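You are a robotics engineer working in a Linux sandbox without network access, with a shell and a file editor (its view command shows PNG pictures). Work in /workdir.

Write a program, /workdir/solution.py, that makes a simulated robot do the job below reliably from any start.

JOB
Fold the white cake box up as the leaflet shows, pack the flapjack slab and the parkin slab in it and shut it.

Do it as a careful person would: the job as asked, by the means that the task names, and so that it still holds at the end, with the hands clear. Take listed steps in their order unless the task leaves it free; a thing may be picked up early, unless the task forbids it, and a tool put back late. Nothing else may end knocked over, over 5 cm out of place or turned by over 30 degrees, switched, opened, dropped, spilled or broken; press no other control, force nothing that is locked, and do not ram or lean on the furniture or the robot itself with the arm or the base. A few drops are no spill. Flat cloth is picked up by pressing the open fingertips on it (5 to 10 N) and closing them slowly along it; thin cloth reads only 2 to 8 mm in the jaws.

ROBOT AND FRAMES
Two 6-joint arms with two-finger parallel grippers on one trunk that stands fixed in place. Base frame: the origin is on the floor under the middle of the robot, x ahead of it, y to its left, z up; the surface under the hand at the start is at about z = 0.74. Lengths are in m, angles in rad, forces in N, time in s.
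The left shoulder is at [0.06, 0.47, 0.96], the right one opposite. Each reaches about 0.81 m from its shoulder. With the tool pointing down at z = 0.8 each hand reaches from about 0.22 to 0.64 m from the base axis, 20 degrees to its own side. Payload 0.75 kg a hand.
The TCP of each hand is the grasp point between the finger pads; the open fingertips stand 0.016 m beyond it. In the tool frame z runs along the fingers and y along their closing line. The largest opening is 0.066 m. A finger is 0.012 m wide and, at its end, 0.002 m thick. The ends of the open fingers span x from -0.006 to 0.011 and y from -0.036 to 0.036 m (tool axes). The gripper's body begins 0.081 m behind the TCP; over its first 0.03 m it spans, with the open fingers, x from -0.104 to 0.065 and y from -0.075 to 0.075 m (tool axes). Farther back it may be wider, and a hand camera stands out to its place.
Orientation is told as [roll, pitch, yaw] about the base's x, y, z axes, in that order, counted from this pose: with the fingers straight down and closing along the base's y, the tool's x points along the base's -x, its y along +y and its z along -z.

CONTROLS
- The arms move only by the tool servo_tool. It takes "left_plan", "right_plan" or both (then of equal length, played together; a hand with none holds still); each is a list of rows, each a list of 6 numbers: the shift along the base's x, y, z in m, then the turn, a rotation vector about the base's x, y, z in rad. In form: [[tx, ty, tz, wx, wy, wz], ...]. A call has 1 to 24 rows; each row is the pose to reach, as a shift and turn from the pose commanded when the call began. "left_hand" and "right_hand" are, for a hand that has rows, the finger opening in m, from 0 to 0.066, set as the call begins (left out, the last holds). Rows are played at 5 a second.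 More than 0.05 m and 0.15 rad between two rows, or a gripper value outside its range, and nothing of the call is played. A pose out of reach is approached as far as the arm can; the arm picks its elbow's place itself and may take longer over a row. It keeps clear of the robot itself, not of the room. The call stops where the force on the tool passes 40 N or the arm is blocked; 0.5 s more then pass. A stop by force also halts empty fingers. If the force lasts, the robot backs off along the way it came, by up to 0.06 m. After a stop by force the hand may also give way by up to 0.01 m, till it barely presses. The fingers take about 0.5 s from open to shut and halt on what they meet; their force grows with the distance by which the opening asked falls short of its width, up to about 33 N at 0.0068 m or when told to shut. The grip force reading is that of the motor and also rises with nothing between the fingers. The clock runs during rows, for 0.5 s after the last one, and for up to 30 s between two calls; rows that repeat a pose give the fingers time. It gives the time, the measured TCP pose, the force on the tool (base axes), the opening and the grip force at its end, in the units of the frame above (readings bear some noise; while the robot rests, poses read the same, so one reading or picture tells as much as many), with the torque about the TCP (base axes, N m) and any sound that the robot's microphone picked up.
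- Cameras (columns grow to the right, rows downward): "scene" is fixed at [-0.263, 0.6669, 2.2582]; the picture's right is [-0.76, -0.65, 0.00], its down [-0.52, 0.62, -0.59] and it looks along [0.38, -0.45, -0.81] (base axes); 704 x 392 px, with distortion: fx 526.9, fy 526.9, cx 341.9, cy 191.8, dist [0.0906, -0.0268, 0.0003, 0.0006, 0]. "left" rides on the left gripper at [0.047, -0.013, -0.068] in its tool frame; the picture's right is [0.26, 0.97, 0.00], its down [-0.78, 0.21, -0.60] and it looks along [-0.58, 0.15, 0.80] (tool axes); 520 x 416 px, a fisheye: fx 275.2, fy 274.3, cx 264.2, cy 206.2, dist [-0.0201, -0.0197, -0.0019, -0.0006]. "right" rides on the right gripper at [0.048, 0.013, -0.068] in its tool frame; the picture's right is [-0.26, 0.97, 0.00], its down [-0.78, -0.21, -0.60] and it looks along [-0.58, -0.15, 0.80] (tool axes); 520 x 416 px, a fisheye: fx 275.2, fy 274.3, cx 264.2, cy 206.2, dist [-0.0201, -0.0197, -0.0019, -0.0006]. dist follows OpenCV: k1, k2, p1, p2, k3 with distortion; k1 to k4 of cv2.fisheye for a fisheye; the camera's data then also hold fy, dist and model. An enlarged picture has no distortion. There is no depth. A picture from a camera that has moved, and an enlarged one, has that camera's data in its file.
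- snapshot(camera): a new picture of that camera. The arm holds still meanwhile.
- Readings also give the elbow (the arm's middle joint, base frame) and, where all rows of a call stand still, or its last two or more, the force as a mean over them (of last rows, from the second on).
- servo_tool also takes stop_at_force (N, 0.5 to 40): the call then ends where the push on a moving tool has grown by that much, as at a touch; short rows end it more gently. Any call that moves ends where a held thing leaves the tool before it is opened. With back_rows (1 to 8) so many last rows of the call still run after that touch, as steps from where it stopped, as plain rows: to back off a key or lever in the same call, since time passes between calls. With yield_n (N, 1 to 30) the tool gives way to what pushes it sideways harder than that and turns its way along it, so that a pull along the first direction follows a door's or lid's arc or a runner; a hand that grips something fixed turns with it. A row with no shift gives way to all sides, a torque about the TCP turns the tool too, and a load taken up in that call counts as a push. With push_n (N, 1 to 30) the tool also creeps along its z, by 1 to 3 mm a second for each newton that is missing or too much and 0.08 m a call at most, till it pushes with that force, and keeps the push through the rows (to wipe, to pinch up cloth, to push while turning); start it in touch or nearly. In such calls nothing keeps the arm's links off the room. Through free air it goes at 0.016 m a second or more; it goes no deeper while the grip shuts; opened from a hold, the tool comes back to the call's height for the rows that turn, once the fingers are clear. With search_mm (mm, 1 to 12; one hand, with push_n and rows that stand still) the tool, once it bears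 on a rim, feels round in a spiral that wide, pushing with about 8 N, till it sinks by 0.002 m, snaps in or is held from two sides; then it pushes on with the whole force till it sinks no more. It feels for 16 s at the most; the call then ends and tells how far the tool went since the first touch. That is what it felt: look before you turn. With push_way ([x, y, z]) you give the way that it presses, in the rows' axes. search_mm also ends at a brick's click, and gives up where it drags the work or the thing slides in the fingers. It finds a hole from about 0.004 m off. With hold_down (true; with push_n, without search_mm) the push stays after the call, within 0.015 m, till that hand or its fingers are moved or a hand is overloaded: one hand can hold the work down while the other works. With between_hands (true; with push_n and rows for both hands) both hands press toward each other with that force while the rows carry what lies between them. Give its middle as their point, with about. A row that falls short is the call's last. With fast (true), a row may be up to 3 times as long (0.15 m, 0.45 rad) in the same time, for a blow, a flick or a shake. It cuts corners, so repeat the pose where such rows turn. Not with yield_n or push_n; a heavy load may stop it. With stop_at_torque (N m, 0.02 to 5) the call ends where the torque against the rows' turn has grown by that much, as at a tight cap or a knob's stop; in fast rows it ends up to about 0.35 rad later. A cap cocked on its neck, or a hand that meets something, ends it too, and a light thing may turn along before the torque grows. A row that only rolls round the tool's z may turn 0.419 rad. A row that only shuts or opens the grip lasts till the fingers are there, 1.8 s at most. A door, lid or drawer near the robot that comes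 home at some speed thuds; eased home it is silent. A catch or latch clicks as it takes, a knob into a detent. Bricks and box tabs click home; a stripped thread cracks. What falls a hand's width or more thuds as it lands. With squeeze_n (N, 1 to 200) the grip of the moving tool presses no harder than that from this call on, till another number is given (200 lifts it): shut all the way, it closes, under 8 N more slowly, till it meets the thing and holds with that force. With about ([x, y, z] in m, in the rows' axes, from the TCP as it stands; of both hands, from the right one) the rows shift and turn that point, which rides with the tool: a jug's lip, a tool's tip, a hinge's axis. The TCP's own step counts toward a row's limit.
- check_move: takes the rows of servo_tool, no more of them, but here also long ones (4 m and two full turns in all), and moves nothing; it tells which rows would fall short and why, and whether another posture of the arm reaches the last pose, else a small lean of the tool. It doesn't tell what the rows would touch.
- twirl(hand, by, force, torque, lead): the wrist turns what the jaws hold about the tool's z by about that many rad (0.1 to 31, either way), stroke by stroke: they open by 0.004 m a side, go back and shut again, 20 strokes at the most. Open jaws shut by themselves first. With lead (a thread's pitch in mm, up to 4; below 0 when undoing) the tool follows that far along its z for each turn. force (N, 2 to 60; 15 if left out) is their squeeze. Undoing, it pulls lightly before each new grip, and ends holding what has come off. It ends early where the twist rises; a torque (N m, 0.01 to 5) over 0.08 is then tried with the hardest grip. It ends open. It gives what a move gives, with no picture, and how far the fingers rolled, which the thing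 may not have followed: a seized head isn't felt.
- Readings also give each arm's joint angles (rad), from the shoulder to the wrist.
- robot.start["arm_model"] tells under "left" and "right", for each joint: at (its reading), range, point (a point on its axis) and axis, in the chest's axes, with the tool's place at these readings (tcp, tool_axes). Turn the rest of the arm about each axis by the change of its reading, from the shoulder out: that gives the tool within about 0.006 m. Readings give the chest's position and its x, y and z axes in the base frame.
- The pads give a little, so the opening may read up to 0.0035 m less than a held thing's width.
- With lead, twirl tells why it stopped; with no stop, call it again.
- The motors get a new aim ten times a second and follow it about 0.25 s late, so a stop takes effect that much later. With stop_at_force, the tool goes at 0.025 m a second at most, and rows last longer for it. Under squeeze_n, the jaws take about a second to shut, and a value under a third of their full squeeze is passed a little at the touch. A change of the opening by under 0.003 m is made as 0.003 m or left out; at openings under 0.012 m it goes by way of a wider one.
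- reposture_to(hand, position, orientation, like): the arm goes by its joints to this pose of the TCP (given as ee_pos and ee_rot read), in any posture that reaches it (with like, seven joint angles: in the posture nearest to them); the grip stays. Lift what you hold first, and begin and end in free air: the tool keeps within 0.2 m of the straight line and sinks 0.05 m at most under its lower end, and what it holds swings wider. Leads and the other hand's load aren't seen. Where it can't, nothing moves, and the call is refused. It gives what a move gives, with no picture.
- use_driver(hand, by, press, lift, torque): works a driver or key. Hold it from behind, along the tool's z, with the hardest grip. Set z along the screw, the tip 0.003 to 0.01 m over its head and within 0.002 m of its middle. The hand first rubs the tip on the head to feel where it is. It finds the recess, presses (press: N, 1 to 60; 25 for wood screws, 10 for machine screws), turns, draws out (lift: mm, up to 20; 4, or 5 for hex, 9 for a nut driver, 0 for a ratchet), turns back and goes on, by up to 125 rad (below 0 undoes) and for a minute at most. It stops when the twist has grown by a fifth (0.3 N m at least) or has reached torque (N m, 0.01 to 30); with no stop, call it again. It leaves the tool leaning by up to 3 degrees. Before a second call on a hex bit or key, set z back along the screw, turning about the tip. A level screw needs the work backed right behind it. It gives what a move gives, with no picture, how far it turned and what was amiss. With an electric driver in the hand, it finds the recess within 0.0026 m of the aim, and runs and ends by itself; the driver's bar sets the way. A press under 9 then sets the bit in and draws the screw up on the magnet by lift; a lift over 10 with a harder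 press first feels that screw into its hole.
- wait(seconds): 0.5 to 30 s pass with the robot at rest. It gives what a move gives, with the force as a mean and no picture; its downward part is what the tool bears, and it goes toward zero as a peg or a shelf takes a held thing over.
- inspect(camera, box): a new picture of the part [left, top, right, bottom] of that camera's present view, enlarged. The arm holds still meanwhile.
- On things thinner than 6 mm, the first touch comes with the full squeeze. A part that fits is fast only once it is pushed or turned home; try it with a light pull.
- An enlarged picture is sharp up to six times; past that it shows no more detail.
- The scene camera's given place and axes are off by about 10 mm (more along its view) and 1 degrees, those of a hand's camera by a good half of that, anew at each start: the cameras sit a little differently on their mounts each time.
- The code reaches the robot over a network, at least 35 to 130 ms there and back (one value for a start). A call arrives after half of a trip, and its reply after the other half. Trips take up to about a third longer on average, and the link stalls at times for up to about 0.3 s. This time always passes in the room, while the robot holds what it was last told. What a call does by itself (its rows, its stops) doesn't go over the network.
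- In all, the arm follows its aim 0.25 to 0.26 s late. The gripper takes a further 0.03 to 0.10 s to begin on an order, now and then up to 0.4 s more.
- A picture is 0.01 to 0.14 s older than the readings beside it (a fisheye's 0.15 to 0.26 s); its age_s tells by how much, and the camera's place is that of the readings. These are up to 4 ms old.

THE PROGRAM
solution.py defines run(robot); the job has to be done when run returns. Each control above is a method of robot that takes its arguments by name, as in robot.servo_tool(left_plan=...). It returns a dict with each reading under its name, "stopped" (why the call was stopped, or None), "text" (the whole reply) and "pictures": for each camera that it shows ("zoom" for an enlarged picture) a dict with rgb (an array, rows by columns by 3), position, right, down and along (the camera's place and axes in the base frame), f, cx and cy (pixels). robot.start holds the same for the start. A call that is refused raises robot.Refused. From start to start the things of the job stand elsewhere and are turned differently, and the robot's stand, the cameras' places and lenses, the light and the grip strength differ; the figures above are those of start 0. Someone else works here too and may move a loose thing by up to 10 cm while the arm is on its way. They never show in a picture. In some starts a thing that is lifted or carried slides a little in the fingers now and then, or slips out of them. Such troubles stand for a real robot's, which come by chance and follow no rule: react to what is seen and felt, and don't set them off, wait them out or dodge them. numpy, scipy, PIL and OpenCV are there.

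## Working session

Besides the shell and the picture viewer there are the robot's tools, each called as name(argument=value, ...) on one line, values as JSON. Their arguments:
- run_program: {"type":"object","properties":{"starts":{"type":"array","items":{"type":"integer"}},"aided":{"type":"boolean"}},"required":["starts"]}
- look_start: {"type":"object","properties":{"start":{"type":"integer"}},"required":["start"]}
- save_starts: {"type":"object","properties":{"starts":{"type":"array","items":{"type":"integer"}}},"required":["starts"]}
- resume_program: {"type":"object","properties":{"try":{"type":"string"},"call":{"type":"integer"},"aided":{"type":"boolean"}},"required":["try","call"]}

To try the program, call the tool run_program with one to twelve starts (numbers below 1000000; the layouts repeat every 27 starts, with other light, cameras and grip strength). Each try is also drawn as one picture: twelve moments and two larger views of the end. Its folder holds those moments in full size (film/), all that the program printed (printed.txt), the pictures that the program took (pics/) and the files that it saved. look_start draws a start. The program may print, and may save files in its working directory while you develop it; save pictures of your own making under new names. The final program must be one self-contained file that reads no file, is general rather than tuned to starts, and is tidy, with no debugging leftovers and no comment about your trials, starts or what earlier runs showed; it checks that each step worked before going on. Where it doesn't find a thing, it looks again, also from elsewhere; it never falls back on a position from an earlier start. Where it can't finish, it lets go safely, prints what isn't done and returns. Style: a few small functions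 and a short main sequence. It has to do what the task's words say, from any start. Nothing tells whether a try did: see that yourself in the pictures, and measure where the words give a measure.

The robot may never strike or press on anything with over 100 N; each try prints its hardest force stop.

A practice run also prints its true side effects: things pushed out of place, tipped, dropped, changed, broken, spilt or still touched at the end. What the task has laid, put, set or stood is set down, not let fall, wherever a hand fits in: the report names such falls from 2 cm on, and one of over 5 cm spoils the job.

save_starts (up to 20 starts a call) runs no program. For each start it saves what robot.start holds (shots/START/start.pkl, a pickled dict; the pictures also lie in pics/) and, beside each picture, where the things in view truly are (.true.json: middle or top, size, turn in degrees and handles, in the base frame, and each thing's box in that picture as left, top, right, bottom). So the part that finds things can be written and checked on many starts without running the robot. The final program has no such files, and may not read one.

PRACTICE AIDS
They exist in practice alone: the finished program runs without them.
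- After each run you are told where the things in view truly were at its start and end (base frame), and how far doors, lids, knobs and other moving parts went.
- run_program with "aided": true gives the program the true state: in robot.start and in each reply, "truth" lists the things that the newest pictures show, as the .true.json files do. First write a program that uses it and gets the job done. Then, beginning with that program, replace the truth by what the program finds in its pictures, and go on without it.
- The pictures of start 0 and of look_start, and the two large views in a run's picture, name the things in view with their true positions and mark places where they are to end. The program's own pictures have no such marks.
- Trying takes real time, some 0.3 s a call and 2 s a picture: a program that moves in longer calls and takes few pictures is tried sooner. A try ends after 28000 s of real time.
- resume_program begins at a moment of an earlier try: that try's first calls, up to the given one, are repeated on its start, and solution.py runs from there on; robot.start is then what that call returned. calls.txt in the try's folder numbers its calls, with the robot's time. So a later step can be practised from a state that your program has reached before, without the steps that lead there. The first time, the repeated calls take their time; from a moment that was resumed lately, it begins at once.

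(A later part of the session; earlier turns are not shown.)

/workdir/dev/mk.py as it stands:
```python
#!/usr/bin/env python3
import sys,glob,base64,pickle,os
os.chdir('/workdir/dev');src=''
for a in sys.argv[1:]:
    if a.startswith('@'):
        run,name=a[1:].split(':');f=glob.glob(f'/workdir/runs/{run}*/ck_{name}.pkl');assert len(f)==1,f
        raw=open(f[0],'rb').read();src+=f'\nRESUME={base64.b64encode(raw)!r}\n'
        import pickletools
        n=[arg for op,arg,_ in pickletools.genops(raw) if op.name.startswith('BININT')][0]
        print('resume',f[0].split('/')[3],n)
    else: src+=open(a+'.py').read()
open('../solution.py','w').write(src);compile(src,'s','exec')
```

```bash
cd /workdir/f; cat e_steps.py g_main.py z_dev.py mk.py
```

```text
# ---------------------------------------------------------------- moving the box

SLIDE_LEAD = vec(1.07, 1.07, 1.2)  # the card trails the fingers


def slide(rig, box, spot):
    """Both hands press on the flat blank and slide it to a spot."""
    stages = [box.at(*(box.spot + (spot - box.spot) * SLIDE_LEAD * t)) for t in np.linspace(0, 1, 7)]

    def path(hand, point):
        return [touching(put(stage.pose, (*point, CARD)), lean(SIGN[hand] * 90, 35)) for stage in stages]

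    def margin(paths):
        front, back = (np.array(paths[hand])[:, :3] for hand in (FRONT, BACK))
        reach = [np.linalg.norm(T[:, :, 3] - HAND * T[:, :, 2] - SHOULDER[hand], axis=1) for hand, T in ((FRONT, front), (BACK, back))]
        return min(575 - np.max(reach), min(front[:, 0, 3].min(), back[:, 0, 3].min()) - 280, 545 - front[:, 0, 3].max(),
                   (back - front)[:, 1, 3].min() - 100, np.linalg.norm((back - front)[:, :, 3], axis=1).min() - 150)

    options = [[path(hand, (x, y)) for x in (-40, 0, 40) for y in ys] for hand, ys in ((FRONT, (-105, -45, 10)), (BACK, (60, 100, 150, 200)))]
    paths = max(({FRONT: front, BACK: back} for front in options[0] for back in options[1]), key=margin)
    for hand, path in paths.items():
        come(rig, hand, [raised(path[0], 8), path[-1]], SHUT, back=0, up=60, watch=box, within=4)
    rig.move_both({hand: [path[0], (path[0], down(12))] for hand, path in paths.items()}, step=4)
    ways = {hand: [unit(B[:3, 3] - A[:3, 3]) * 5 + down(12) for A, B in zip(path, path[1:])] for hand, path in paths.items()}
    rig.move_both({hand: [(path[0], ways[hand][0]), *zip(path[1:], ways[hand])] for hand, path in paths.items()}, step=8, hold=2)
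    rig.move_both({hand: [(path[-1], FREE), raised(path[-1], 50)] for hand, path in paths.items()}, step=12)
    return box.at(*spot)


def front_grip(box, slant=0):
    return box.place("base") @ tool_at((0, -73.2, 22), lean(0, slant))


def take_front(rig, box, goal, slant=0):
    """The front hand pinches the front wall and takes the box to goal, rocking it on its back crease if need be."""
    path = [front_grip(box.folded({"base": angle}), slant) for angle in np.linspace(box.angles["base"], goal.angles["base"], 4)]
    path.append(front_grip(goal, slant))
    come(rig, FRONT, path, 40, back=45, up=15, watch=box)
    pinch(rig, FRONT)
    rig.move(FRONT, *path[1:], step=9, hold=2)


def rocked(box, on_lid):
    """The box with its bent back crease lying on its lid, or on its base."""
    bend = box.angles["base"] + box.angles["back wall"]
    return box.folded({"base": bend * on_lid, "back wall": bend * (not on_lid)})


def carry_box(rig, box, spot, on_lid):
    goal = rocked(box, on_lid).at(*spot)
    take_front(rig, box, goal, 18)
    leave(rig, FRONT, 40, 45, 15)
    return goal


# ---------------------------------------------------------------- folding the sides, wings and flap

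class Edge:
    """Stops for an open hand whose outer fingertip works at the free edge of a flat panel."""
    OPENING = 44

    def __init__(self, box, name, along, roll, rock, slant, tilt):
        _, way, self.crease, outline = PANELS[name]
        self.pose, self.out, self.length = box.pose, vec(*way, 0), (outline @ way).max() - self.crease
        self.along, self.roll, self.rock, self.slant, self.tilt = along, roll, rock, slant, tilt

    def stop(self, reach, height, inward, upward, slant, tilt=10, yaw=0, corner=0):
        out, side = self.out, np.cross((0, 0, 1), self.out)
        R = lean(np.degrees(np.arctan2(out[1], out[0])), 0, self.roll)
        R = rz(np.radians(yaw)) @ turn(side * np.radians(tilt)) @ turn(out * np.radians(slant)) @ R
        tip = vec(3.4 + 4.9 * corner * np.sign(R[:, 0] @ side), self.OPENING / 2 * np.sign(R[:, 1] @ out), 15)
        T = self.pose @ tool_at(out * (self.crease + reach) + np.abs(side) * self.along + (0, 0, height), R, tip)
        return T, self.pose[:3, :3] @ (vec(0, 0, upward) - out * inward)

    def beside(self, height, upward=0):
        return self.stop(self.length + 8, height, 0, upward, 0, 10, 12 * self.rock, self.rock)

    def catching(self, force):
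        """One corner of the tip lifts the edge a little by friction, and the other corner swings in under it."""
        s = self.rock
        return [self.stop(self.length, height, inward, upward, s * slant, 10, s * yaw, s) for height, inward, upward, slant, yaw in
                ((0, 4, -2, 0, 12), (0, force, -2, 0, 12), (5, force, 1, 20, 12), (5, force, 2, 20, -3))]

    def pushing(self, degrees, force=5, away=0):
        a, L, t = np.radians(degrees), self.length, np.clip((degrees - 45) / 45, 0, 1)
        slant, tilt = 20 * self.rock * (1 - t) + self.slant * t, np.interp(degrees, (0, 30), (10, self.tilt))
        if degrees < 50:
            inward = np.interp(degrees, (15, 45), (18, 9)) * force / 5
            return self.stop(L * np.cos(a) + away, L * np.sin(a) - 4, inward, 0.6 * force, slant, tilt, -3 * self.rock, -self.rock)
        reach, height = 0.7 * L * np.cos(a) + 1.5 * np.sin(a), 1.5 + 0.7 * L * np.sin(a) - 1.5 * np.cos(a)
        return self.stop(reach + away, height, force * np.sin(a), force * np.cos(a), slant, tilt, 0, -np.sign(slant))


# For each panel: where the front hand presses, how the back hand meets the edge, and how far it bends the crease.
EDGE_FOLDS = {
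    "far side": ((-15, -50), (26, -90, -1, -33, 28), 147),
    "near side": ((10, -48), (6, -90, 1, 22, 18), 147),
    "far wing": ((-29, 168), (232, -90, -1, -35, 9), 160),
    "near wing": ((32, 168), (222, -90, 1, 17, 25), 160),
    "flap": ((0, 150), (-2, 90, 1, 5, 30), 143),
}
HOLD = 25


def fold_edge(rig, box, name):
    """One hand holds the card down; the other turns a panel up by its edge and overbends it, so that it stays upright."""
    def lift(*stops, **options):
        """Gives how far the finger has gone on beyond its aim."""
        against = [(holding, down(HOLD) - 0.6 * vec(*push) * (1, 1, 0)) for _, push in stops]
        rig.move_both({BACK: stops, FRONT: against}, **options)
        return -arm.lag() @ box.pose[:3, :3] @ edge.out

    def catch(force):
        """Feel for the table, then lift the edge; tells whether the finger has kept it."""
        lift(edge.beside(7), edge.beside(0, -5), step=4, hold=2)
        edge.pose = raised(edge.pose, np.clip(arm.lag()[2], -4, 4))
        stops = edge.catching(force) + [edge.pushing(a) for a in (15, 30, 45)]
        beyond = max(lift(stop, step=3) for stop in stops[:2])
        if all(lift(stop, step=3) < max(beyond, 0) + 15 for stop in stops[2:]):
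            return True
        lift((raised(arm.tool(arm.aim), 12), FREE), edge.beside(20), step=8, hold=2)
        return False

    point, manner, top = EDGE_FOLDS[name]
    edge, arm, angle = Edge(box, name, *manner), rig.arms[BACK], box.angles[name]
    start = [edge.beside(7), *edge.catching(0)] if angle < 20 else [edge.pushing(min(angle - 8, 70), 0, away=8)]
    holding = press(rig, FRONT, box, *point, lean(90, 35), HOLD)
    come(rig, BACK, start + [edge.pushing(a) for a in (45, 90, top)], edge.OPENING, back=0, up=60, within=2)
    sag = arm.sag
    if angle < 20 and not any(catch(force) for force in (18, 21, 24)):
        raise Failed(f"the finger slips off the edge of the {name}")
    lift(*[edge.pushing(a) for a in np.linspace(85, top, 5)], step=5, hold=2)
    for _ in range(2):
        arm.learn_sag()
        lift(edge.pushing(top), hold=2)
    rig.call("wait", seconds=5)
    arm.sag = sag
    lift(edge.pushing(115, 0), edge.pushing(85, 0), edge.stop(20, 0.7 * edge.length + 6, 0, 0, edge.slant, edge.tilt), step=8)
    leave(rig, BACK, edge.OPENING, 40, 50)
    park(rig, BACK)
    leave(rig, FRONT, SHUT, 30, 60)
    return box


# ---------------------------------------------------------------- folding the ears, the front wall and the back wall

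def side_grip(box, side):
    s = PANELS[side][1][0]
    return box.place(side) @ tool_at((99 * s, 15, CARD / 2), lean(-90 - 58 * s, 90, 90 * s))


def steady(rig, box, side):
    """The back hand takes a side, slides the box to where its front is worked on and presses it down there."""
    goal = box.at(375, 10, 0).folded({side: 90})
    there = side_grip(goal, side)
    come(rig, BACK, [side_grip(box, side), there], 40, back=50, up=30, watch=box, within=2)
    pinch(rig, BACK)
    rig.move(BACK, there, there, there, (there, down(12)), step=12, hold=2)
    return goal


def sweep_ear(rig, hand, box, name, R, top=135):
    """Shut fingers sweep an ear round by its top edge, past the square so that it stays there."""
    side, (x, y), stops = PANELS[name][0], np.sign(PANELS[name][3][0]), []
    for angle in np.linspace(min(box.angles[name], 30) - 20, top, 8):
        frame = box.folded({name: angle, side: np.interp(angle, (-20, 40), (box.angles[side] - 8, 87))}).place(name)
        point = put(frame, (x * 128, y * 103, -10.5))
        stops.append((tool_at(point, box.pose[:3, :3] @ R, vec(2.4, 0, 1)), frame[:3, 2] * np.clip(angle / 40, 0, 3)))
    come(rig, hand, stops, SHUT, back=0, up=50, within=2)
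    rig.move(hand, *stops[1:], step=8)
    rig.call("wait", seconds=6)
    rig.move(hand, stops[5], (stops[4][0], FREE), raised(stops[4][0], 50), step=10)


def sweep_ears(rig, hand, box, headings, tilt):
    """Fold those of the ears that are not yet folded, while the other hand holds the box."""
    box = glance(rig, hand, box)
    for name, heading in headings.items():
        if box.angles[name] < 60:
            sweep_ear(rig, hand, box, name, lean(heading, tilt))
    park(rig, hand)
    return box


def fold_front_ear(rig, box, name, heading):
    box = sweep_ears(rig, FRONT, steady(rig, box, PANELS[name][0]), {name: heading}, 25)
    leave(rig, BACK, 40, 55, 50)
    return box


def fold_back_ears(rig, box):
    goal = box.at(350, -90, 0)
    take_front(rig, box, goal)
    rig.move(FRONT, (front_grip(goal), down(12)))
    box = sweep_ears(rig, BACK, goal, {"far back ear": -70, "near back ear": -110}, 30)
    leave(rig, FRONT, 40, 45, 30)
    return box


def fold_front_wall(rig, box):
    """Scoop up the front wall, roll its inner part over the ears and pinch it flat against the outer part."""
    def rolling(box, wall, roll, tilt, opening, force):
        frame = box.folded({"front wall": wall, "wall top": roll, "inner wall": roll}).place("inner wall")
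        R = box.place("base")[:3, :3] @ rx(np.radians(tilt)) @ DOWN
        return tool_at(put(frame, (0, -164, 0)), R, TIP + (0, opening / 2 + 1, 0)), frame[:3, 2] * force

    def pinching(opening, height, tilt=0):
        return box.pose @ tool_at((0, -78, height), rx(np.radians(tilt)) @ DOWN, TIP - (0, opening / 2, 0))

    goal = steady(rig, box, "near side")
    there = side_grip(goal, "near side")
    box = glance(rig, FRONT, goal)
    lifted, under = box.folded({"base": 9}), raised(rolling(box, 0, 0, 48, 0, 0)[0], 8)
    rig.move(BACK, (there, FREE), side_grip(goal.folded({"base": 9}), "near side"))
    come(rig, FRONT, [pose(p=(0, -35, 0)) @ under, rolling(box, 90, 90, 0, 8, 0)], SHUT, back=15, up=60)
    rig.move(FRONT, under, rolling(lifted, 20, 4, 48, 0, 1), step=8)
    rig.move_both({BACK: [there, (there, down(14))],
                   FRONT: [rolling(box, 38, 9, 44, 0, 2), rolling(box, 45, 11, 42, 0, 3)]})
    rig.move(FRONT, rolling(box, 55, 14, 38, 44, 3), grip=44, step=9, hold=1)
    rig.move(FRONT, *[rolling(box, wall, roll, tilt, 44, force) for wall, roll, tilt, force in
                      ((75, 19, 30, 4), (90, 25, 24, 5), (91, 35, 18, 6), (91, 45, 12, 6), (90, 55, 5, 6))], step=5)
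    rig.move(FRONT, rolling(box, 90, 65, 0, 35, 6), grip=35, squeeze_n=HARD, step=5)
    rig.move(FRONT, (pinching(28, 15), down(2)), grip=28, step=5)
    rig.move(FRONT, (pinching(20, 10), FREE), grip=SHUT, step=5, hold=3)
    for tilt in (6, 12, 18, 0):
        rig.move(FRONT, pinching(rig.arms[FRONT].opening, 10, tilt), step=5, hold=2)
    leave(rig, FRONT, 30, 55, 30)
    seat_tabs(rig, box)
    park(rig, FRONT)
    leave(rig, BACK, 40, 55, 50)
    return box


def seat_tabs(rig, box, watch=None):
    """Press on the front wall's top, so that its tabs go home in their slots."""
    T = box.pose @ tool_at((0, -72, 51), lean(90, 0))
    come(rig, FRONT, [raised(T, 10)], SHUT, back=0, up=50, watch=watch)
    rig.move(FRONT, T, (T, down(20)), step=4, hold=3)
    rig.move(FRONT, (T, FREE), raised(T, 50), step=10)
    return box


def fold_back_wall(rig, box):
    """Hold the back wall flat and tip the tray up against it; the box then lies on its lid, with the crease bent."""
    def tipping(degrees, force, away=0):
        frame = box.folded({"base": degrees}).place("base")
        return tool_at(put(frame, (0, -78.5 - away, 27)), box.pose[:3, :3] @ lean(90, 45, 90)), frame[:3, :3] @ (0, force, force / 10)

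    press(rig, BACK, box, 0, 113, turn(np.radians([-36, 3, 0])) @ lean(120, 0), 22)
    stops = [tipping(0, 0, 10)] + [tipping(angle, 11) for angle in np.linspace(0, 90, 10)]
    come(rig, FRONT, stops, SHUT, back=15, up=60)
    rig.move(FRONT, stops[1], hold=3)
    rig.move(FRONT, *stops[2:], step=7)
    rig.call("wait", seconds=5)
    rig.move(FRONT, *[tipping(angle, 3) for angle in (75, 60, 50)], tipping(45, 0, 12), step=8)
    leave(rig, FRONT, SHUT, 20, 30)
    park(rig, FRONT)
    leave(rig, BACK, SHUT, 30, 60)
    return box


# ---------------------------------------------------------------- the slabs

SLAB_LOOKS = [(300, 350, 1000, 0, 0, 0), (450, 350, 1000, 0, 0, 0), (300, 130, 1020, 0, 0, 0), (430, 130, 1020, 0, 0, 0),
              (230, 470, 1000, 20, 0, 0), (450, 500, 1000, 0, 0, 0)]
SLOTS = {BACK: -32, FRONT: 30.5}


def sight_slabs(rig, names):
    """Where these slabs lie, from as many stations as it takes."""
    spots = {}
    for station in SLAB_LOOKS:
        for hand in HANDS:
            if len(spots) < len(names):
                view = tour(rig, hand, [station])[0]
                seen = {name: find_slab(view, name, (150, 720), (-620, 620), 4) for name in names if name not in spots}
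                spots.update({name: spot for name, (score, spot) in seen.items() if score > 0.62})
    if len(spots) < len(names):
        raise Failed("a slab cannot be found")
    return spots


def slab_grips(arm, spot, goal, leans):
    """The best pair of tool poses to take a slab at spot and to have it at the pose goal.
    leans are the turns of the hand, about the goal's x and y, that may be used."""
    def merit(pair):
        q, p = arm.joints(pair[0]), arm.joints(pair[1])
        if q is None or p is None:
            return -100
        stretch = max(np.linalg.norm(put(T, (0, 0, -HAND)) - SHOULDER[arm.hand]) for T in pair)
        return min(joint_room(q), joint_room(p), 0.3) * 5 - 0.1 * np.abs(q - p).sum() - max(stretch - 545, 0) / 40 - 4 * pair[0][2, 2]

    places = [goal @ tool_at((0, 0, 8), turn(np.radians([*leaning, 0])) @ lean(heading, 0)) for leaning in leans for heading in (0, 180)]
    return max(((on_table(*(spot + (0, 0, flip))) @ inv(goal) @ T, T) for T in places for flip in (0, 180)), key=merit)
< truncated lines 297-340 >
... Failed("the slabs cannot be moved")


def is_packed(box, spot):
    corners = put(inv(box.pose) @ on_table(*spot), [SLAB * (a, b, 0) / 2 for a in (-1, 1) for b in (-1, 1)])
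    return (np.abs(corners[:, :2]) < (83, 75)).all()


def pack_slabs(rig, box):
    for name, spot in sight_slabs(rig, BANDS).items():
        if not is_packed(box, spot):
            hand = side_of(spot)
            goal = box.pose @ pose(rz(np.pi / 2), (SLOTS[hand], 3, CARD))
            move_slab(rig, hand, name, spot, goal, [(0, -6 * SIGN[hand])], 165 if hand == BACK else 70)
    if not all(is_packed(box, spot) for spot in sight_slabs(rig, BANDS).values()):
        raise Failed("a slab is not in the box")
    return box


# ---------------------------------------------------------------- shutting the lid

def shut_lid(rig, box):
    """The front hand holds the front wall and leads the flap in behind it, while the back hand brings the lid over."""
    def astride(depth, opening, tilt):
        R = box.pose[:3, :3] @ lean(90, tilt, 90)
        return tool_at(put(box.pose, (0, -68.3, 51)), R, vec(3.4, opening / 2 * np.sign(R[2, 1]), 15 - depth))

    def closing(wall, lid, force, y=248, tilt=45, away=0):
        frame = box.folded({"back wall": wall, "lid": lid}).place("lid")
        R = box.pose[:3, :3] @ lean(-90, tilt, 90)
        if wall + lid < 69:
            point = put(frame, (0, 269, -away)) + 20 * unit(R @ vec(0, 0.42 * np.sign(R[:, 1] @ box.pose[:3, 1]), 1))
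        else:
            point = put(frame, (0, y, -away))
        corner = max((vec(3.4, s * 1.8, 15) for s in (-1, 1)), key=lambda c: R @ c @ frame[:3, 2])
        return tool_at(point, R, corner), frame[:3, 2] * force

    wall = box.angles["back wall"]
    come(rig, FRONT, [astride(4, 17, 42)], 24, back=25, up=30, watch=box)
    pinch(rig, FRONT, 12)
    rig.move(FRONT, (astride(4, 17, 42), down(4)), hold=1)
    come(rig, BACK, [closing(wall, 0, 0, away=10), closing(90, 90, 0, 212, 42)], SHUT, back=50, up=10)
    rig.move(BACK, closing(wall, 0, 1), *[closing(a, 0, 2) for a in (52, 68, 80, 90) if a > wall], step=10, hold=2)
    rig.move(BACK, closing(90, 15, 2, 244, 44), closing(90, 30, 2, 240, 42), closing(90, 45, 3, 235, 40), step=8, hold=2)
    rig.move(BACK, closing(90, 60, 3, 212, 42), step=5, hold=2)
    for tilt in (33, 24):
        rig.move(FRONT, astride(5, 15, tilt), step=4, hold=2)
    for lid, force in ((66, 5), (72, 7), (78, 8), (83, 8)):
        rig.move(BACK, closing(90, lid, force, 212, 42), step=4, hold=2)
    rig.move(FRONT, (astride(5, 15, 40), FREE), grip=rig.arms[FRONT].opening + 4, hold=2)
    rig.move(FRONT, backed(astride(5, 15, 40), 30))
    rig.move(BACK, closing(90, 90, 14, 212, 42), step=4, hold=4)
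    leave(rig, BACK, SHUT, 0, 60)
    return box


# ---------------------------------------------------------------- the job

def poses_of(box):
    """The ways in which the box may be lying."""
    return [rocked(box, True), rocked(box, False)] if box.angles["base"] + box.angles["back wall"] > 15 else [box]


def bring(rig, box, spot, on_lid):
    """Move the box to a spot, unless it lies there."""
    for _ in range(TRIES):
        if (np.abs(box.spot - spot) < (12, 22, 5)).all() and (box.angles["base"] > 15) == on_lid:
            return box
        box = carry_box(rig, box, spot, on_lid) if box.angles["front wall"] > 45 else slide(rig, box, vec(*spot))
        box = look(rig, poses_of(box))
    raise Failed("the box does not go where it is needed")


def carry_out(rig, box, action, spot, on_lid, folds, least):
    """Do a step until it has worked. folds are the angles that it should leave, least those that must be seen."""
    trouble = None
    for _ in range(ATTEMPTS):
        try:
            if spot:
                box = bring(rig, box, spot, on_lid)
            box = action(rig, box)
            box = look(rig, poses_of(box.folded(folds)) + poses_of(box)[:bool(folds)], least)
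            short = [name for name in least if box.angles[name] < least[name]]
            if not short:
                return box
            trouble = Failed(f"the {short[0]} does not stay folded")
        except Failed as error:
            trouble = error
            let_go(rig)
            box = look(rig, poses_of(box), least)
    raise trouble


def edge_step(name, spot, angle, least):
    return f"folding the {name}", lambda rig, box: fold_edge(rig, box, name), spot, "side" not in name, {name: angle}, {name: least}


def ear_step(name, heading):
    return f"folding the {name}", lambda rig, box: fold_front_ear(rig, box, name, heading), None, False, {name: 80}, {name: 50}


ROLLED = dict.fromkeys(["front wall", "wall top", "inner wall", "far side", "near side", "far front ear", "near front ear"], 89.5)
PACKING = (335, -20, 0)
STEPS = [
    ("clearing the table", clear_slabs, None, False, {}, {}),
    edge_step("far side", (318, 70, 19), 84, 70),
    edge_step("near side", (420, 12, 6), 84, 70),
    ear_step("near front ear", 115),
    ear_step("far front ear", 90),
    ("folding the front wall", fold_front_wall, None, False, ROLLED, {"front wall": 83, "wall top": 70, "inner wall": 70}),
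    ("folding the back ears", fold_back_ears, None, False, {"far back ear": 83, "near back ear": 83}, {"far back ear": 50, "near back ear": 50}),
    ("folding the back wall", fold_back_wall, (350, -90, 0), False, {"base": 37}, {"base": 25}),
    edge_step("far wing", (351, -90, 2), 89, 80),
    edge_step("near wing", (433, -180, 3), 89, 80),
    edge_step("flap", (371, -150, 0), 80, 62),
    ("locking the front wall's tabs", lambda rig, box: seat_tabs(rig, box, box), PACKING, False, {}, {}),
    ("packing the slabs", pack_slabs, PACKING, False, {}, {}),
    ("shutting the lid", shut_lid, PACKING, False, {"back wall": 89, "lid": 91}, {"back wall": 80, "lid": 82}),
]


def run(robot):
    rig, left_to_do = Rig(robot), ["finding the box"] + [step[0] for step in STEPS]
    try:
        box = survey(rig)
        for what, *step in STEPS:
            left_to_do.pop(0)
            box = carry_out(rig, box, *step)
        print("The box is folded, packed and shut.")
    except (Failed, robot.Refused) as trouble:
        print(f"Not done: {', '.join(left_to_do)} ({trouble}).")
        try:
            let_go(rig)
        except (Failed, robot.Refused):
            print("The hands could not be parked.")


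import pickle,base64,traceback,sys,time
np.set_printoptions(precision=1,suppress=True,linewidth=220)
LOC={'':(0,0),'left lid wing':(-95.3,199.4),'right lid wing':(95.3,199.4),'lid':(0,196.3),'left back ear':(-105.4,100.3),'right back ear':(105.4,100.3),'back wall':(0,100.8),'lid flap':(0,287.2),'right front ear':(105.5,-102.3),'left front ear':(-105.5,-102.3),'front wall':(0,-100.8),'left side':(-105.7,0),'right side':(105.7,0),'wall top':(0,-128.1),'inner wall':(0,-155.1)}
NAMES={'far side':'right side','near side':'left side','far front ear':'right front ear','near front ear':'left front ear','far back ear':'right back ear','near back ear':'left back ear','far wing':'right lid wing','near wing':'left lid wing','flap':'lid flap','base':''}
SHORT={n:''.join(w[0] for w in n.split()).upper() if ' ' in n else n for n in PANELS};SHORT.update({'front wall':'front','back wall':'back','wall top':'top','inner wall':'inner'})
class D: t0=time.time();n=0;t=0;log=open('log.txt','w');seen={};true=None;gauge=np.eye(4);mirrored=False;calls=[];rig=None
def say(*a): print(D.n,*a,file=D.log);D.log.flush()
class Spy:
    def __init__(s,robot): s.robot=robot;s.start=robot.start;s.Refused=robot.Refused
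    def __getattr__(s,name):
        def f(**k):
            D.n+=1
            if time.time()-D.t0>60*globals().get('CAP',150): raise TimeoutError('cap')
            try: r=getattr(s.robot,name)(**k)
            except s.Refused as e: say('  REFUSED',name,str(e)[:70]);raise
            D.t=r.get('time',D.t);who=[f.name for f in traceback.extract_stack()[-9:-1] if f.name not in ('call','play','move','move_both','f','<lambda>','run','play_','_','<genexpr>','carry_out','wrapped_')]
            D.calls.append((D.n,name,who,{a:b for a,b in k.items() if 'plan' not in a},{a:b for a,b in r.items() if a not in('pictures','text')}))
            if name in('snapshot','inspect'):
                for t in r.get('truth',[]): D.seen[t['name']]=(D.n,t)
            elif name=='servo_tool':
                extra=[l[:160] for l in r['text'].split('\n') if not l.startswith(('time','left_','right_','chest','left joints','right joints','stops so far'))]
                if extra: say('  NOTE',who[-2:],extra)
            return r
        return f
def true_box(since):
    """true state in the program's world"""
    T={k[15:]:t for k,(n,t) in D.seen.items() if n>since and k.startswith('white')}
    def key(n):
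        k=NAMES.get(n,n)
        return k.replace('right','X').replace('left','right').replace('X','left') if D.mirrored else k
    old=D.true.angles if D.true else dict.fromkeys(PANELS,0.)
    now={n:T[key(n)]['now'] for n in PANELS if n!='base' and 'now' in T.get(key(n),{})}
    ang={**old,'back wall':old['back wall']+old['base'],'base':0,**now}
    N=[n for n in PANELS if 'centre' in T.get(key(n),{})]
    if len(N)<3: return None,[]
    free=[n for n in PANELS if n!='base' and n not in now and any(n in (PANELS[m][0],PANELS[m][0] and PANELS[PANELS[m][0]][0]) for m in N)]
    B=np.array([T[key(n)]['centre'] for n in N])*1000*(1,-1 if D.mirrored else 1,1)
    def fit(x):
        b0=Box((0,0,0),{**ang,**dict(zip(free,x))});A=np.array([put(b0.place(n),(*LOC[NAMES.get(n,n)],1.5)) for n in N])-(0,0,TABLE)
        R=Rotation.align_vectors(B-B.mean(0),A-A.mean(0))[0].as_matrix();P=pose(R,B.mean(0)-R@A.mean(0));return P,(put(P,A)-B).ravel()
    x=np.array([ang[n] for n in free],float)
    if free: x=min((least_squares(lambda y:np.r_[fit(y)[1],(y-x)*.01],x0,diff_step=1e-3) for x0 in (x+.1,x*0+85)),key=lambda r:r.cost).x
    ang.update(zip(free,x));P=fit(x)[0];R=P[:3,:3]
    tilt=-np.degrees(np.arcsin(R[2,1]));tilt*=abs(tilt)>3;yaw=spot_of(P)[2];c=put(P,(0,76.5,1.5))
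    ang.update({'base':tilt,'back wall':ang['back wall']-tilt})
    D.true=Box((*(c[:2]-76.5*rz(np.radians(yaw))[:2,1]),yaw),ang);return D.true,list(now)+free+['base']
def hook(name):
    def deco(f):
        g=globals()[name];globals()[name]=lambda *a,**k:f(g,*a,**k)
    return deco
@hook('survey')
def _(f,rig):
    b=f(rig);D.mirrored=rig.arms['left'].name!='left';t,_=true_box(0)
    if t: D.gauge=b.pose@inv(t.pose)
    say('survey',b.spot,'M'*D.mirrored,t and b.spot-t.spot);return b
@hook('track')
def _(f,*a): r=f(*a);D.found[id(r[0])]=r[1];return r
D.found={}
@hook('look')
def _(f,rig,g,panels=()):
    n=D.n;old=D.true.angles if D.true else {};b=f(rig,g,panels);t,seen=true_box(n)
    show=[k for k in PANELS if k in panels or t and abs(t.angles[k]-old.get(k,0))>2.5]
    say(' look',b.spot.round(),'%.2f'%D.found.get(id(b),0),*(['err',b.spot-spot_of(D.gauge@t.pose)] if t else []),*[f"{SHORT[k]}={b.angles[k]:.0f}"+(f"/{t.angles[k]:.0f}" if k in seen else '') for k in show]);return b
@hook('glance')
def _(f,rig,h,g):
    n=D.n;b=f(rig,h,g);keep=D.true;t,seen=true_box(n);D.true=keep
    say(' glance',*(['err',b.spot-spot_of(D.gauge@t.pose),'goal err',g.spot-spot_of(D.gauge@t.pose)] if t else [b.spot-g.spot]));return b
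@hook('let_go')
def _(f,rig):
    e=sys.exc_info();say(' FAILED',repr(e[1])[:150],[x.name for x in traceback.extract_tb(e[2]) if x.name not in('_','<lambda>')][1:]);f(rig)
@hook('sight_slabs')
def _(f,rig,names): r=f(rig,names);say(' slabs',*[v.round() for v in r.values()]);return r
def note(rig,h,tag,box=None,part=TIP):
    a=rig.arms[h];R=box.pose[:3,:3].T if box else np.eye(3)
    say('   ',tag,h[0],*([put(inv(box.pose)@a.tool(),part)] if box else []),'lag',R@a.lag(part),'F',R@a.force,'w %.1f'%a.opening)
def angles(rig,h,*names):
    n=D.n;rig.picture(h);keep=D.true;t,seen=true_box(n);D.true=keep
    return t and ' '.join(f'{SHORT[k]}={t.angles[k]:.1f}' for k in names if k in seen)+f' {spot_of(D.gauge@t.pose)}'
DETAIL=('fold_front_wall','fold_back_wall','shut_lid','seat_tabs','carry_box')
D.detail=open('detail.txt','w');_play=Rig.play
def play_(rig,tracks,*a,**k):
    _play(rig,tracks,*a,**k);st=traceback.extract_stack();who=[f.name for f in st]
    hit=[f for f in st if f.name in DETAIL]
    if hit and not {'come','park','settle'}&set(who):
        h=list(tracks)[-1];n=D.n;rig.picture(h);keep=D.true;t,seen=true_box(n);D.true=keep
        P=inv(D.gauge@t.pose) if t else np.eye(4)
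        print(n,hit[-1].name,hit[-1].lineno,*[f"{g[0]}{put(P@rig.arms[g].tool(),TIP).round()} F{(P[:3,:3]@rig.arms[g].force).round()} w{rig.arms[g].opening:.0f}" for g in tracks],*([spot_of(D.gauge@t.pose).round()]+[f'{SHORT[k]}={t.angles[k]:.0f}' for k in seen if abs(t.angles[k]-D.last.get(k,0))>2] if t else []),file=D.detail);D.detail.flush()
        if t: D.last.update({k:t.angles[k] for k in seen if abs(t.angles[k]-D.last.get(k,0))>2})
Rig.play=play_;D.last={}
def checkpoint(rig,box,k):
    d=dict(k=k,n=D.n,box=(box.spot,box.angles),arms={h:{**a.__dict__,'clear':np.packbits(a.clear>0)} for h,a in rig.arms.items()},D=(D.gauge,D.mirrored,D.true and (D.true.spot,D.true.angles)))
    pickle.dump(d,open(f'ck_{k}.pkl','wb'));pickle.dump(D.calls,open('calls.pkl','wb'))
def run(robot):
    import zlib
    rig=D.rig=Rig(Spy(robot));first=0;t0=time.time()
    try:
        if 'RESUME' in globals():
            d=pickle.loads(zlib.decompress(base64.b64decode(RESUME)));first,D.n,box=d['k'],d['n'],Box(*d['box']);D.gauge,D.mirrored,t=d['D'];D.true=t and Box(*t)
            for h,a in d['arms'].items(): rig.arms[h].__dict__.update(a);rig.arms[h].clear=np.float32(np.unpackbits(a['clear']).reshape(416,520))
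        else: box=survey(rig)
        for k,(what,*step) in list(enumerate(STEPS))[first:globals().get('STOP')]:
            checkpoint(rig,box,k);say(f'== {k} {what} t={D.t:.0f} min={(time.time()-t0)/60:.0f}');box=carry_out(rig,box,*step)
        checkpoint(rig,box,k+1);say('DONE','t=%.0f real=%.0f'%(D.t,time.time()-t0))
    except Exception as e:
        say('GAVE UP',repr(e),'' if isinstance(e,Failed) else traceback.format_exc()[-600:])
    pickle.dump(D.calls,open('calls.pkl','wb'))
#!/usr/bin/env python3
# mk.py [final] [@RUN:START:K] [stop=K] [extra files]
import sys,glob,base64,pickle,os,zlib
os.chdir('/workdir/f');src=''.join(open(m+'.py').read() for m in ('a_core','b_box','c_see','d_moves','e_steps','g_main'))
if 'final' not in sys.argv: src+=open('z_dev.py').read()
for a in sys.argv[1:]:
    if a.startswith('@'):
        run,s,k=a[1:].split(':');f=glob.glob(f'/workdir/runs/{run}_start{s}/ck_{k}.pkl')[0];raw=open(f,'rb').read()
        src+=f'\nRESUME={base64.b64encode(zlib.compress(raw))!r}\n';print('resume',f.split('/')[3],pickle.loads(raw)['n'])
    elif '=' in a: k,v=a.split('=');src+=f'\n{k.upper()}={v}\n'
    elif a!='final': src+=open(a+'.py').read()
open('../solution.py','w').write(src);compile(src,'s','exec')
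```

```bash
cd /workdir/f; sed -n 292,345p e_steps.py; cat ed.py lg.sh c.py replay.py; cat lib.py
```

```text
        stretch = max(np.linalg.norm(put(T, (0, 0, -HAND)) - SHOULDER[arm.hand]) for T in pair)
        return min(joint_room(q), joint_room(p), 0.3) * 5 - 0.1 * np.abs(q - p).sum() - max(stretch - 545, 0) / 40 - 4 * pair[0][2, 2]

    places = [goal @ tool_at((0, 0, 8), turn(np.radians([*leaning, 0])) @ lean(heading, 0)) for leaning in leans for heading in (0, 180)]
    return max(((on_table(*(spot + (0, 0, flip))) @ inv(goal) @ T, T) for T in places for flip in (0, 180)), key=merit)


def move_slab(rig, hand, name, spot, goal, leans, height):
    """Take a slab, looking at it again on the way down, carry it at this height and set it down at the pose goal."""
    arm = rig.arms[hand]
    grip, place = slab_grips(arm, spot, goal, leans)
    hover(rig, hand, [raised(grip, 110), grip, raised(place, height)], OPEN)
    for above in (110, 30):
        rig.reach(hand, raised(grip, above), step=15, within=2)
        score, seen = find_slab(rig.picture(hand), name, *[(c - 60, c + 60) for c in spot[:2]], 1.5)
        seen[2] = spot[2] + (seen[2] - spot[2] + 90) % 180 - 90
        if score < 0.6 or np.abs(seen - spot).max() > (40 if above > 50 else 10):
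            raise Failed(f"the {name} has been moved")
        grip, spot = on_table(*seen) @ inv(on_table(*spot)) @ grip, seen
    rig.reach(hand, raised(grip, 25), grip, step=8)
    if not 44 < shut(rig, hand, 4) < 54:
        raise Failed(f"the fingers have missed the {name}")
    rig.move(hand, raised(grip, 12), step=8)
    rig.move(hand, raised(grip, height), raised(place, height), step=20, hold=2)
    if height > 20:
        rig.reach(hand, raised(place, 58))
        rig.reach(hand, raised(place, 10), step=10)
    rig.move(hand, place, step=3, hold=2)
    leave(rig, hand, 56, 50, 30)
    park(rig, hand)


def side_of(spot):
    return BACK if spot[1] > 0 else FRONT


def clear_slabs(rig, box):
    """Put the slabs at the table's ends, out of the way of the folding."""
    leans = [(a, b) for a in (-7, 0, 7) for b in (-20, 0, 20)]
    for _ in range(2 * TRIES):
        spots = {name: spot for name, spot in sight_slabs(rig, BANDS).items() if abs(spot[1]) < 435 + 35 * abs(np.sin(np.radians(spot[2])))}
        if not spots:
            return box
        try:
            for name, spot in spots.items():
                move_slab(rig, side_of(spot), name, spot, on_table(450, np.sign(spot[1]) * 455, 0), leans, 10)
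        except Failed:
            let_go(rig)
    raise Failed("the slabs cannot be moved")


def is_packed(box, spot):
    corners = put(inv(box.pose) @ on_table(*spot), [SLAB * (a, b, 0) / 2 for a in (-1, 1) for b in (-1, 1)])
    return (np.abs(corners[:, :2]) < (83, 75)).all()
def sub(f,a,b):
    f='/workdir/f/'+f+'.py';s=open(f).read();assert s.count(a)==1,(f,a,s.count(a));open(f,'w').write(s.replace(a,b))
def span(f,a,b,new):
    f='/workdir/f/'+f+'.py';s=open(f).read();i=s.index(a);j=s.index(b,i) if b else len(s);open(f,'w').write(s[:i]+new+s[j:])
#!/bin/bash
# lg.sh RUN [from-step]
for d in /workdir/runs/$1_start*; do echo "--- ${d##*_}"; awk -v k=${2:-0} '/== /{on=($3>=k)} on||/GAVE UP|DONE/' $d/log.txt | cut -c1-${3:-200}; done
#!/usr/bin/env python3
# c.py RUN START FROM TO : calls
import sys,pickle,numpy as np
np.set_printoptions(precision=1,suppress=True,linewidth=220)
C=pickle.load(open(f'/workdir/runs/{sys.argv[1]}_start{sys.argv[2]}/calls.pkl','rb'))
for n,name,who,k,r in C:
    if int(sys.argv[3])<=n<=int(sys.argv[4]):
        s=f"{n} {r.get('time',0):.0f} {name[:4]} {'/'.join(who[-3:])}"
        if 'left_ee_pos' in r:
            for h in (sys.argv[5:] or ['left','right']): s+=f" {h[0]}{np.round(np.array(r[h+'_ee_pos'])*1000)} F{np.round(r[h+'_ft_force'])} w{r[h+'_opening']*1000:.0f}"
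        print(s)
import sys,pickle,glob,os,json,time
for m in ('a_core','b_box','c_see','d_moves','e_steps','g_main'): exec(open(f'/workdir/f/{m}.py').read())
np.set_printoptions(precision=1,suppress=True,linewidth=220)
def load(run,s,k=None):
    d=f'/workdir/runs/{run}_start{s}';C=pickle.load(open(d+'/calls.pkl','rb'))
    ck=pickle.load(open(sorted(glob.glob(d+'/ck_*.pkl'))[0] if k is None else d+f'/ck_{k}.pkl','rb'));A={}
    for h,a in ck['arms'].items():
        A[h]=Arm.__new__(Arm);A[h].__dict__.update(a);A[h].clear=np.float32(np.unpackbits(a['clear']).reshape(416,520))
    return C,A,ck
def views_of(run,s,C,A):
    """(call number, who, View, truth) for each snapshot"""
    d=f'/workdir/runs/{run}_start{s}/pics';files=sorted(glob.glob(d+'/*.json'),key=lambda f:int(os.path.basename(f).split('_')[0]));files=[f for f in files if not os.path.basename(f).startswith('000')]
    shots=[c for c in C if c[1]=='snapshot'];files=files[-len(shots):];k=0;out=[]
    for n,name,who,kw,r in C:
        if 'left_ee_pos' in r:
            for a in A.values(): a.read(r)
        if name=='snapshot':
            data=json.load(open(files[k]));data['rgb']=cv2.imread(files[k][:-4]+'png')[...,::-1];k+=1
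            arm=[a for a in A.values() if a.name==kw['camera']][0];out.append((n,who,View(arm,data),r.get('truth',[])))
    return out
def overlay(v,box,s=1.0,text=''):
    im=cv2.resize(np.uint8(np.clip(v.rgb[...,::-1],0,255)),None,fx=s,fy=s,interpolation=cv2.INTER_CUBIC).copy()
    if box:
        idx,p,u,n=silhouette(v,box,v.camera())
        for a in u: cv2.circle(im,tuple(np.int32(((a+.5)*s-.5)*8)),7,(255,0,0),-1,cv2.LINE_AA,3)
    cv2.putText(im,text,(5,18),0,.6,(0,255,255),2);return im
def sheet(ims,cols):
    ims=list(ims)+[ims[0]*0]*(-len(ims)%cols);cv2.imwrite('/tmp/m.png',np.vstack([np.hstack(ims[i:i+cols]) for i in range(0,len(ims),cols)]))
def trace(run,s,a,b,box,hand,part=lambda arm:TIP,k=None,only=''):
    C,A,ck=load(run,s,k);P=inv(on_table(*box))
    for n,name,who,kw,r in C:
        if a<=n<=b and 'left_ee_pos' in r and only in '/'.join(who):
            for h in A: A[h].read(r)
            print(n,'%.0f'%r['time'],'/'.join(who[-2:]),*[f"{h[0]} {put(P@A[h].tool(),part(A[h]) if h==hand else TIP)} F{(P[:3,:3]@A[h].force).round()} w{A[h].opening:.1f}" for h in (hand,other(hand))])
import sys,pickle,glob,os,json,time
for m in ('a_core','b_box','c_see'): exec(open(f'/workdir/f/{m}.py').read())
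np.set_printoptions(precision=1,suppress=True,linewidth=200)
exec(open('/workdir/dev/dbg.py').read().split('class Spy')[0].replace(',th)\n',',np.degrees(th))\n'))
def overlay(v,box,s=1.0,text=''):
    im=cv2.resize(np.uint8(np.clip(v.rgb[...,::-1],0,255)),None,fx=s,fy=s,interpolation=cv2.INTER_CUBIC).copy();idx,p,u,n=silhouette(v,box,v.camera())
    for a in u: cv2.circle(im,tuple(np.int32(((a+.5)*s-.5)*8)),7,(255,0,0),-1,cv2.LINE_AA,3)
    cv2.putText(im,text,(5,18),0,.6,(0,255,255),2);return im
def sheet(ims,cols):
    ims=list(ims)+[ims[0]*0]*(-len(ims)%cols);cv2.imwrite('/tmp/m.png',np.vstack([np.hstack(ims[i:i+cols]) for i in range(0,len(ims),cols)]))
def load52(s):
    st,V=pickle.load(open(glob.glob(f'/workdir/runs/052_start{s}')[0]+'/views.pkl','rb'));A={h:Arm(h,st) for h in HANDS};out=[]
    for tag,c,pic,q,truth,op in V:
        if c=='scene': continue
        A[c].q=q;A[c].opening=op;v=View(A[c],pic);v.tag=tag;v.truth=truth;out.append(v)
    return st,A,out
```

```bash
cd /workdir/runs; ls 055_start11 | head -50; cat 055_start11/log.txt | tail -30; echo; cat 055_start21/log.txt | tail -30
```

```text
calls.pkl
calls.txt
ck_0.pkl
ck_1.pkl
ck_10.pkl
ck_11.pkl
ck_12.pkl
ck_13.pkl
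ck_2.pkl
ck_3.pkl
ck_4.pkl
ck_5.pkl
ck_6.pkl
ck_7.pkl
ck_8.pkl
ck_9.pkl
detail.txt
film
film.png
log.txt
pics
printed.txt
solution.py
235 == 5 folding the front wall t=473 min=30
246  glance err [0.1 1.3 0.4] goal err [ 0.4 -1.3 -0.1]
285   NOTE ['fold_front_wall', 'seat_tabs'] ['heard: click, click']
298  look [376.  12.   0.] 0.97 err [-0.9  0.9  0. ] FS=93/89 FFE=90/90 front=89/89 top=88/90 inner=88/89 NS=91/90 NFE=90/90
298 == 6 folding the back ears t=556 min=38
311  glance err [-0.9 -1.1 -0.2] goal err [-0.6  0.3  0.4]
331  look [350. -92.  -0.] 0.95 err [0.1 0.7 0.1] FBE=83 NBE=84/82
331 == 7 folding the back wall t=630 min=45
366  look [350. -92.  -1.] 0.90 err [-0.8  1.5 -0. ] base=40/40 top=88/85 inner=88/94
366 == 8 folding the far wing t=692 min=52
397  look [352. -93.   1.] 0.91 err [-1.6 -1.2 -0.3] FW=99/96
397 == 9 folding the near wing t=754 min=57
415  look [ 434. -181.    3.] 0.90 err [-0.4  0.3 -0.1] FBE=83/85
446  look [ 433. -181.    3.] 0.90 err [-1.5  0.1 -0.2] NW=101/95
446 == 10 folding the flap t=840 min=63
465  look [ 372. -155.   -0.] 0.90 err [-0.2 -0.6 -0.2]
496  look [ 372. -156.   -0.] 0.89 err [-1.6 -2.1 -0.2] flap=83/83
496 == 11 locking the front wall's tabs t=925 min=68
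518  look [340. -24.  -0.] 0.94 err [-1.   0.3  0.1] base=0/0 back=39/38
530  look [338. -25.  -1.] 0.92 err [-2.6  0.  -0.1] top=88/89 inner=88/90
530 == 12 packing the slabs t=976 min=71
536  slabs [450. 448. 176.] [ 450. -452.    2.]
592  slabs [306. -20.  86.] [370. -24.  90.]
594  look [339. -25.  -0.] 0.92 err [-0.6  0.   0.1]
594 == 13 shutting the lid t=1100 min=77
648  look [338. -30.  -1.] 0.85 err [-1.4 -4.2 -0. ] back=50/51 lid=56/55
670   NOTE ['shut_lid'] ['stopped in row 5 (left hand): the force on the tool passed its limit at 40 N (the readings are from after the stop); the commanded pose is now the measured one']
670  FAILED Failed('stopped in row 5 (left hand): the force on the tool passed its limit at 40 N (the readings are from after the stop); the commanded pose is now ['shut_lid', 'move', 'move_both', 'play_', 'play']
680  look [346. -37.  -2.] 0.71 err [-1.4 -0.7  0. ] back=54/53 lid=55/56
680 GAVE UP Failed('stopped in row 5 (left hand): the force on the tool passed its limit at 40 N (the readings are from after the stop); the commanded pose is now the measured one') 

256  glance err [-1.   0.9 -0.3] goal err [3.3 2.6 0.2]
295   NOTE ['fold_front_wall', 'seat_tabs'] ['heard: click, click']
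308  look [375.  10.  -0.] 0.92 err [-1.4  1.9 -0.6] FS=91/90 FFE=90/90 front=87/89 top=88/90 inner=88/89 NS=93/89 NFE=90/90
308 == 6 folding the back ears t=561 min=38
319  glance err [ 1.   0.3 -0.3] goal err [-0.7  0.9 -1. ]
341  look [348. -92.  -0.] 0.86 err [-2.4  0.7 -0.9] FBE=83 NBE=84/83
341 == 7 folding the back wall t=634 min=44
377  look [351. -92.   0.] 0.86 err [ 0.   1.8 -0.5] base=40/40
377 == 8 folding the far wing t=696 min=50
388   NOTE ['catch', 'lift'] ['stopped in row 3 (left hand): the force on the tool passed its limit at 42 N (the readings are from after the stop); the commanded pose is now the measured one']
388  FAILED Failed('stopped in row 3 (left hand): the force on the tool passed its limit at 42 N (the readings are from after the stop); the commanded pose is now ['fold_edge', '<genexpr>', 'catch', '<genexpr>', 'lift', 'move_both', 'play_', 'play']
398  look [350. -90.  -0.] 0.83 err [-1.5  0.8 -0.8] FW=-2/1
430  look [352. -87.   1.] 0.77 err [-2.5  1.3 -1. ] FW=100/97
430 == 9 folding the near wing t=798 min=59
452  look [ 436. -177.    3.] 0.87 err [-2.7  1.2 -0.9] FBE=83/85
484  look [ 435. -178.    3.] 0.85 err [-4.   0.6 -1. ] NW=93/94
484 == 10 folding the flap t=889 min=64
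502  look [ 373. -152.   -0.] 0.83 err [-0.6  1.1 -0.8]
534  look [ 372. -152.   -0.] 0.75 err [-2.6  1.5 -1.2] flap=78/80
534 == 11 locking the front wall's tabs t=973 min=69
554  look [336. -23.  -0.] 0.79 err [-2.9  1.1 -0.4] base=0/0 back=37/38
570  look [335. -23.   0.] 0.77 err [-4.1  1.9 -0.1] top=88/89 inner=88/90
570 == 12 packing the slabs t=1025 min=72
576  slabs [454. 452. 178.] [ 450. -448.    4.]
638  slabs [370. -24.  94.] [302. -28.  92.]
640  look [333. -24.   0.] 0.80 err [-1.9  0.2 -0.6]
640 == 13 shutting the lid t=1156 min=79
681   NOTE ['shut_lid'] ['stopped in row 4 (left hand): the held thing left the tool; the commanded pose is now the measured one']
681  FAILED Failed('stopped in row 4 (left hand): the held thing left the tool; the commanded pose is now the measured one') ['shut_lid', 'move', 'move_both', 'play_', 'play']
711 GAVE UP Failed('the box cannot be made out') 
```

```bash
cd /workdir/runs; grep shut_lid 055_start11/detail.txt | cut -c1-200; echo; grep shut_lid 055_start21/detail.txt | cut -c1-200; echo; cat 055_start11/printed.txt | tail -30
```

```text
603 shut_lid 1252 r[  0. -71.  43.] F[-1.  1. -1.] w14 [339. -25.  -1.]
605 shut_lid 1253 r[  0. -71.  43.] F[2. 4. 2.] w14 [340. -25.  -1.]
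615 shut_lid 1255 l[ -1.  78. 173.] F[-4.  4.  0.] w0 [340. -25.  -1.] back=85 lid=6
617 shut_lid 1256 l[  0.  -0. 127.] F[-3.  6.  2.] w0 [340. -26.  -1.] back=90 lid=44
619 shut_lid 1257 l[-3. -1. 95.] F[ 0. -0.  4.] w0 [340. -25.  -1.] lid=59 NBE=90
621 shut_lid 1259 r[ -0. -72.  44.] F[-2. -2.  1.] w12 [340. -25.  -1.]
623 shut_lid 1259 r[ -0. -72.  45.] F[-5. -6.  8.] w10 [340. -26.  -1.] flap=93
625 shut_lid 1261 l[-3. -4. 85.] F[-4.  7.  4.] w0 [340. -26.  -1.] lid=66 flap=98
627 shut_lid 1261 l[-3. -7. 74.] F[-2.  5.  6.] w0 [340. -26.  -1.] lid=74 flap=100
629 shut_lid 1261 l[-3. -6. 61.] F[-2.  4.  4.] w0 [340. -26.  -1.] lid=83
631 shut_lid 1261 l[-2. -8. 59.] F[-6. 10.  9.] w0 [340. -26.  -1.]
633 shut_lid 1262 r[  1. -71.  42.] F[-1. -4.  4.] w15 [339. -26.  -1.] back=87 lid=90 flap=96 FS=89
635 shut_lid 1263 r[  1. -89.  65.] F[ 2.  2. -4.] w14 [339. -26.  -1.] flap=88
637 shut_lid 1264 l[ -3. -10.  48.] F[-3.  6. 14.] w0 [339. -26.  -1.] back=91 NBE=94
639 shut_lid 1265 l[ -2. -11.  49.] F[-0.  1. -0.] w0 [339. -26.  -1.] NBE=90
641 shut_lid 1265 l[ -1. -12. 112.] F[ 1.  0. -4.] w0 [339. -26.  -1.] back=83 lid=64 flap=83
655 shut_lid 1252 r[ -1. -72.  46.] F[0. 2. 2.] w12 [339. -27.  -1.] NBE=87 back=50 lid=56
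657 shut_lid 1253 r[ -0. -72.  46.] F[-0.  1.  7.] w12 [339. -27.  -1.]
666 shut_lid 1255 l[ -1.  77. 170.] F[-3.  4.  0.] w0 [339. -27.  -1.]
668 shut_lid 1256 l[ -0.  -3. 169.] F[-10.  18.  27.] w0 [348. -34.  -4.] back=72 lid=62 base=-10

652 shut_lid 1252 r[ -2. -72.  43.] F[ 1.  1. -0.] w16 [335. -23.   1.]
654 shut_lid 1253 r[ -2. -72.  43.] F[1. 1. 4.] w15 [335. -23.   1.]
661 shut_lid 1255 l[ -3.  78. 172.] F[-4.  4.  0.] w0 [335. -23.   1.] back=86 lid=6
663 shut_lid 1256 l[ -4.   1. 130.] F[-3.  5.  2.] w0 [335. -23.   1.] back=90 lid=44
665 shut_lid 1257 l[-6. -1. 97.] F[ 1. -1.  3.] w0 [335. -23.   0.] lid=59 NBE=90
667 shut_lid 1259 r[ -3. -73.  44.] F[ 1. -1. -2.] w13 [335. -23.   1.] flap=84
669 shut_lid 1259 r[ -2. -73.  45.] F[-2. -2.  5.] w11 [335. -24.   0.] flap=93
671 shut_lid 1261 l[-6. -3. 86.] F[-2.  6.  5.] w0 [335. -24.   0.] lid=66 flap=99
673 shut_lid 1261 l[-6. -4. 86.] F[-8. 17. 17.] w0 [337. -26.   0.] top=90 NBE=93
675 shut_lid 1261 l[-7. -3. 64.] F[-1.  4.  3.] w0 [338. -28.  -0.] lid=82 NBE=90
677 shut_lid 1261 l[-7. -5. 64.] F[-6. 13. 15.] w0 [338. -28.  -0.]
679 shut_lid 1262 r[ -3. -72.  42.] F[-0. -3.  4.] w16 [338. -27.   0.] inner=89 lid=87 flap=104
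```

```bash
cd /workdir; ls dev start0 start0/pics; cat runs/055_start11/calls.txt | sed -n '600,650p' | cut -c1-150
```

```text
dev:
005_start12.pkl
005_start22.pkl
an1.py
an2.py
an3.py
an4.py
an5.py
base.py
box.py
c1.py
c10.py
c11.py
c12.py
c2.py
c3.py
c4.py
c5.py
c6.py
c7.py
c8.py
c9.py
cal11.py
chk.py
core.py
dbg.py
dev1.py
dev2.py
drag.py
e1.py
e10.py
e11.py
e12.py
e13.py
e14.py
e15.py
e16.py
e17.py
e18.py
e19.py
e2.py
e20.py
e21.py
e22.py
e23.py
e24.py
e25.py
e26.py
e27.py
e28.py
e29.py
e3.py
e30.py
e4.py
e5.py
e6.py
e7.py
e8.py
e9.py
fing.py
fit0.py
fit1.py
fit2.py
fit3.py
flat.py
folded.pkl
fr.py
fr2.py
fr3.py
g1.py
last.sh
lg.py
lib.py
lid.py
mk.py
mk.sh
mont.py
o2.py
ortho.py
ov.py
p0.py
p1.py
p2.py
p3.py
p4.py
pack.py
plot.py
see.py
shape.py
slab.py
steps.py
steps2.py
steps3.py
stiff.py
track.py

start0:
pics

start0/pics:
000_left.json
000_left.png
000_right.json
000_right.png
000_scene.json
000_scene.png
600 1111.1 s servo_tool
601 1112.5 s servo_tool
602 1113.9 s servo_tool
603 1116.3 s servo_tool
604 1116.4 s snapshot
605 1117.4 s servo_tool
606 1117.5 s snapshot
607 1121.6 s reposture_to
608 1123.4 s servo_tool
609 1124.9 s servo_tool
610 1127.5 s servo_tool
611 1128.9 s servo_tool
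612 1130.3 s servo_tool
613 1131.8 s servo_tool
614 1133.2 s servo_tool
615 1138.2 s servo_tool
616 1138.3 s snapshot
617 1141.7 s servo_tool
618 1141.8 s snapshot
619 1144.3 s servo_tool
620 1144.4 s snapshot
621 1146.0 s servo_tool
622 1146.1 s snapshot
623 1147.8 s servo_tool
624 1147.9 s snapshot
625 1149.6 s servo_tool
626 1149.7 s snapshot
627 1151.3 s servo_tool
628 1151.5 s snapshot
629 1153.1 s servo_tool
630 1153.2 s snapshot
631 1154.7 s servo_tool
632 1154.8 s snapshot
633 1156.5 s servo_tool
634 1156.6 s snapshot
635 1158.2 s servo_tool
636 1158.3 s snapshot
637 1160.4 s servo_tool
638 1160.5 s snapshot
639 1162.2 s servo_tool
640 1162.3 s snapshot
641 1164.1 s servo_tool
642 1164.2 s snapshot
643 1166.6 s servo_tool
644 1170.4 s reposture_to
645 1172.9 s servo_tool
646 1174.6 s reposture_to
647 1174.7 s snapshot
648 1174.8 s snapshot
649 1180.2 s reposture_to
650 1182.4 s servo_tool
```

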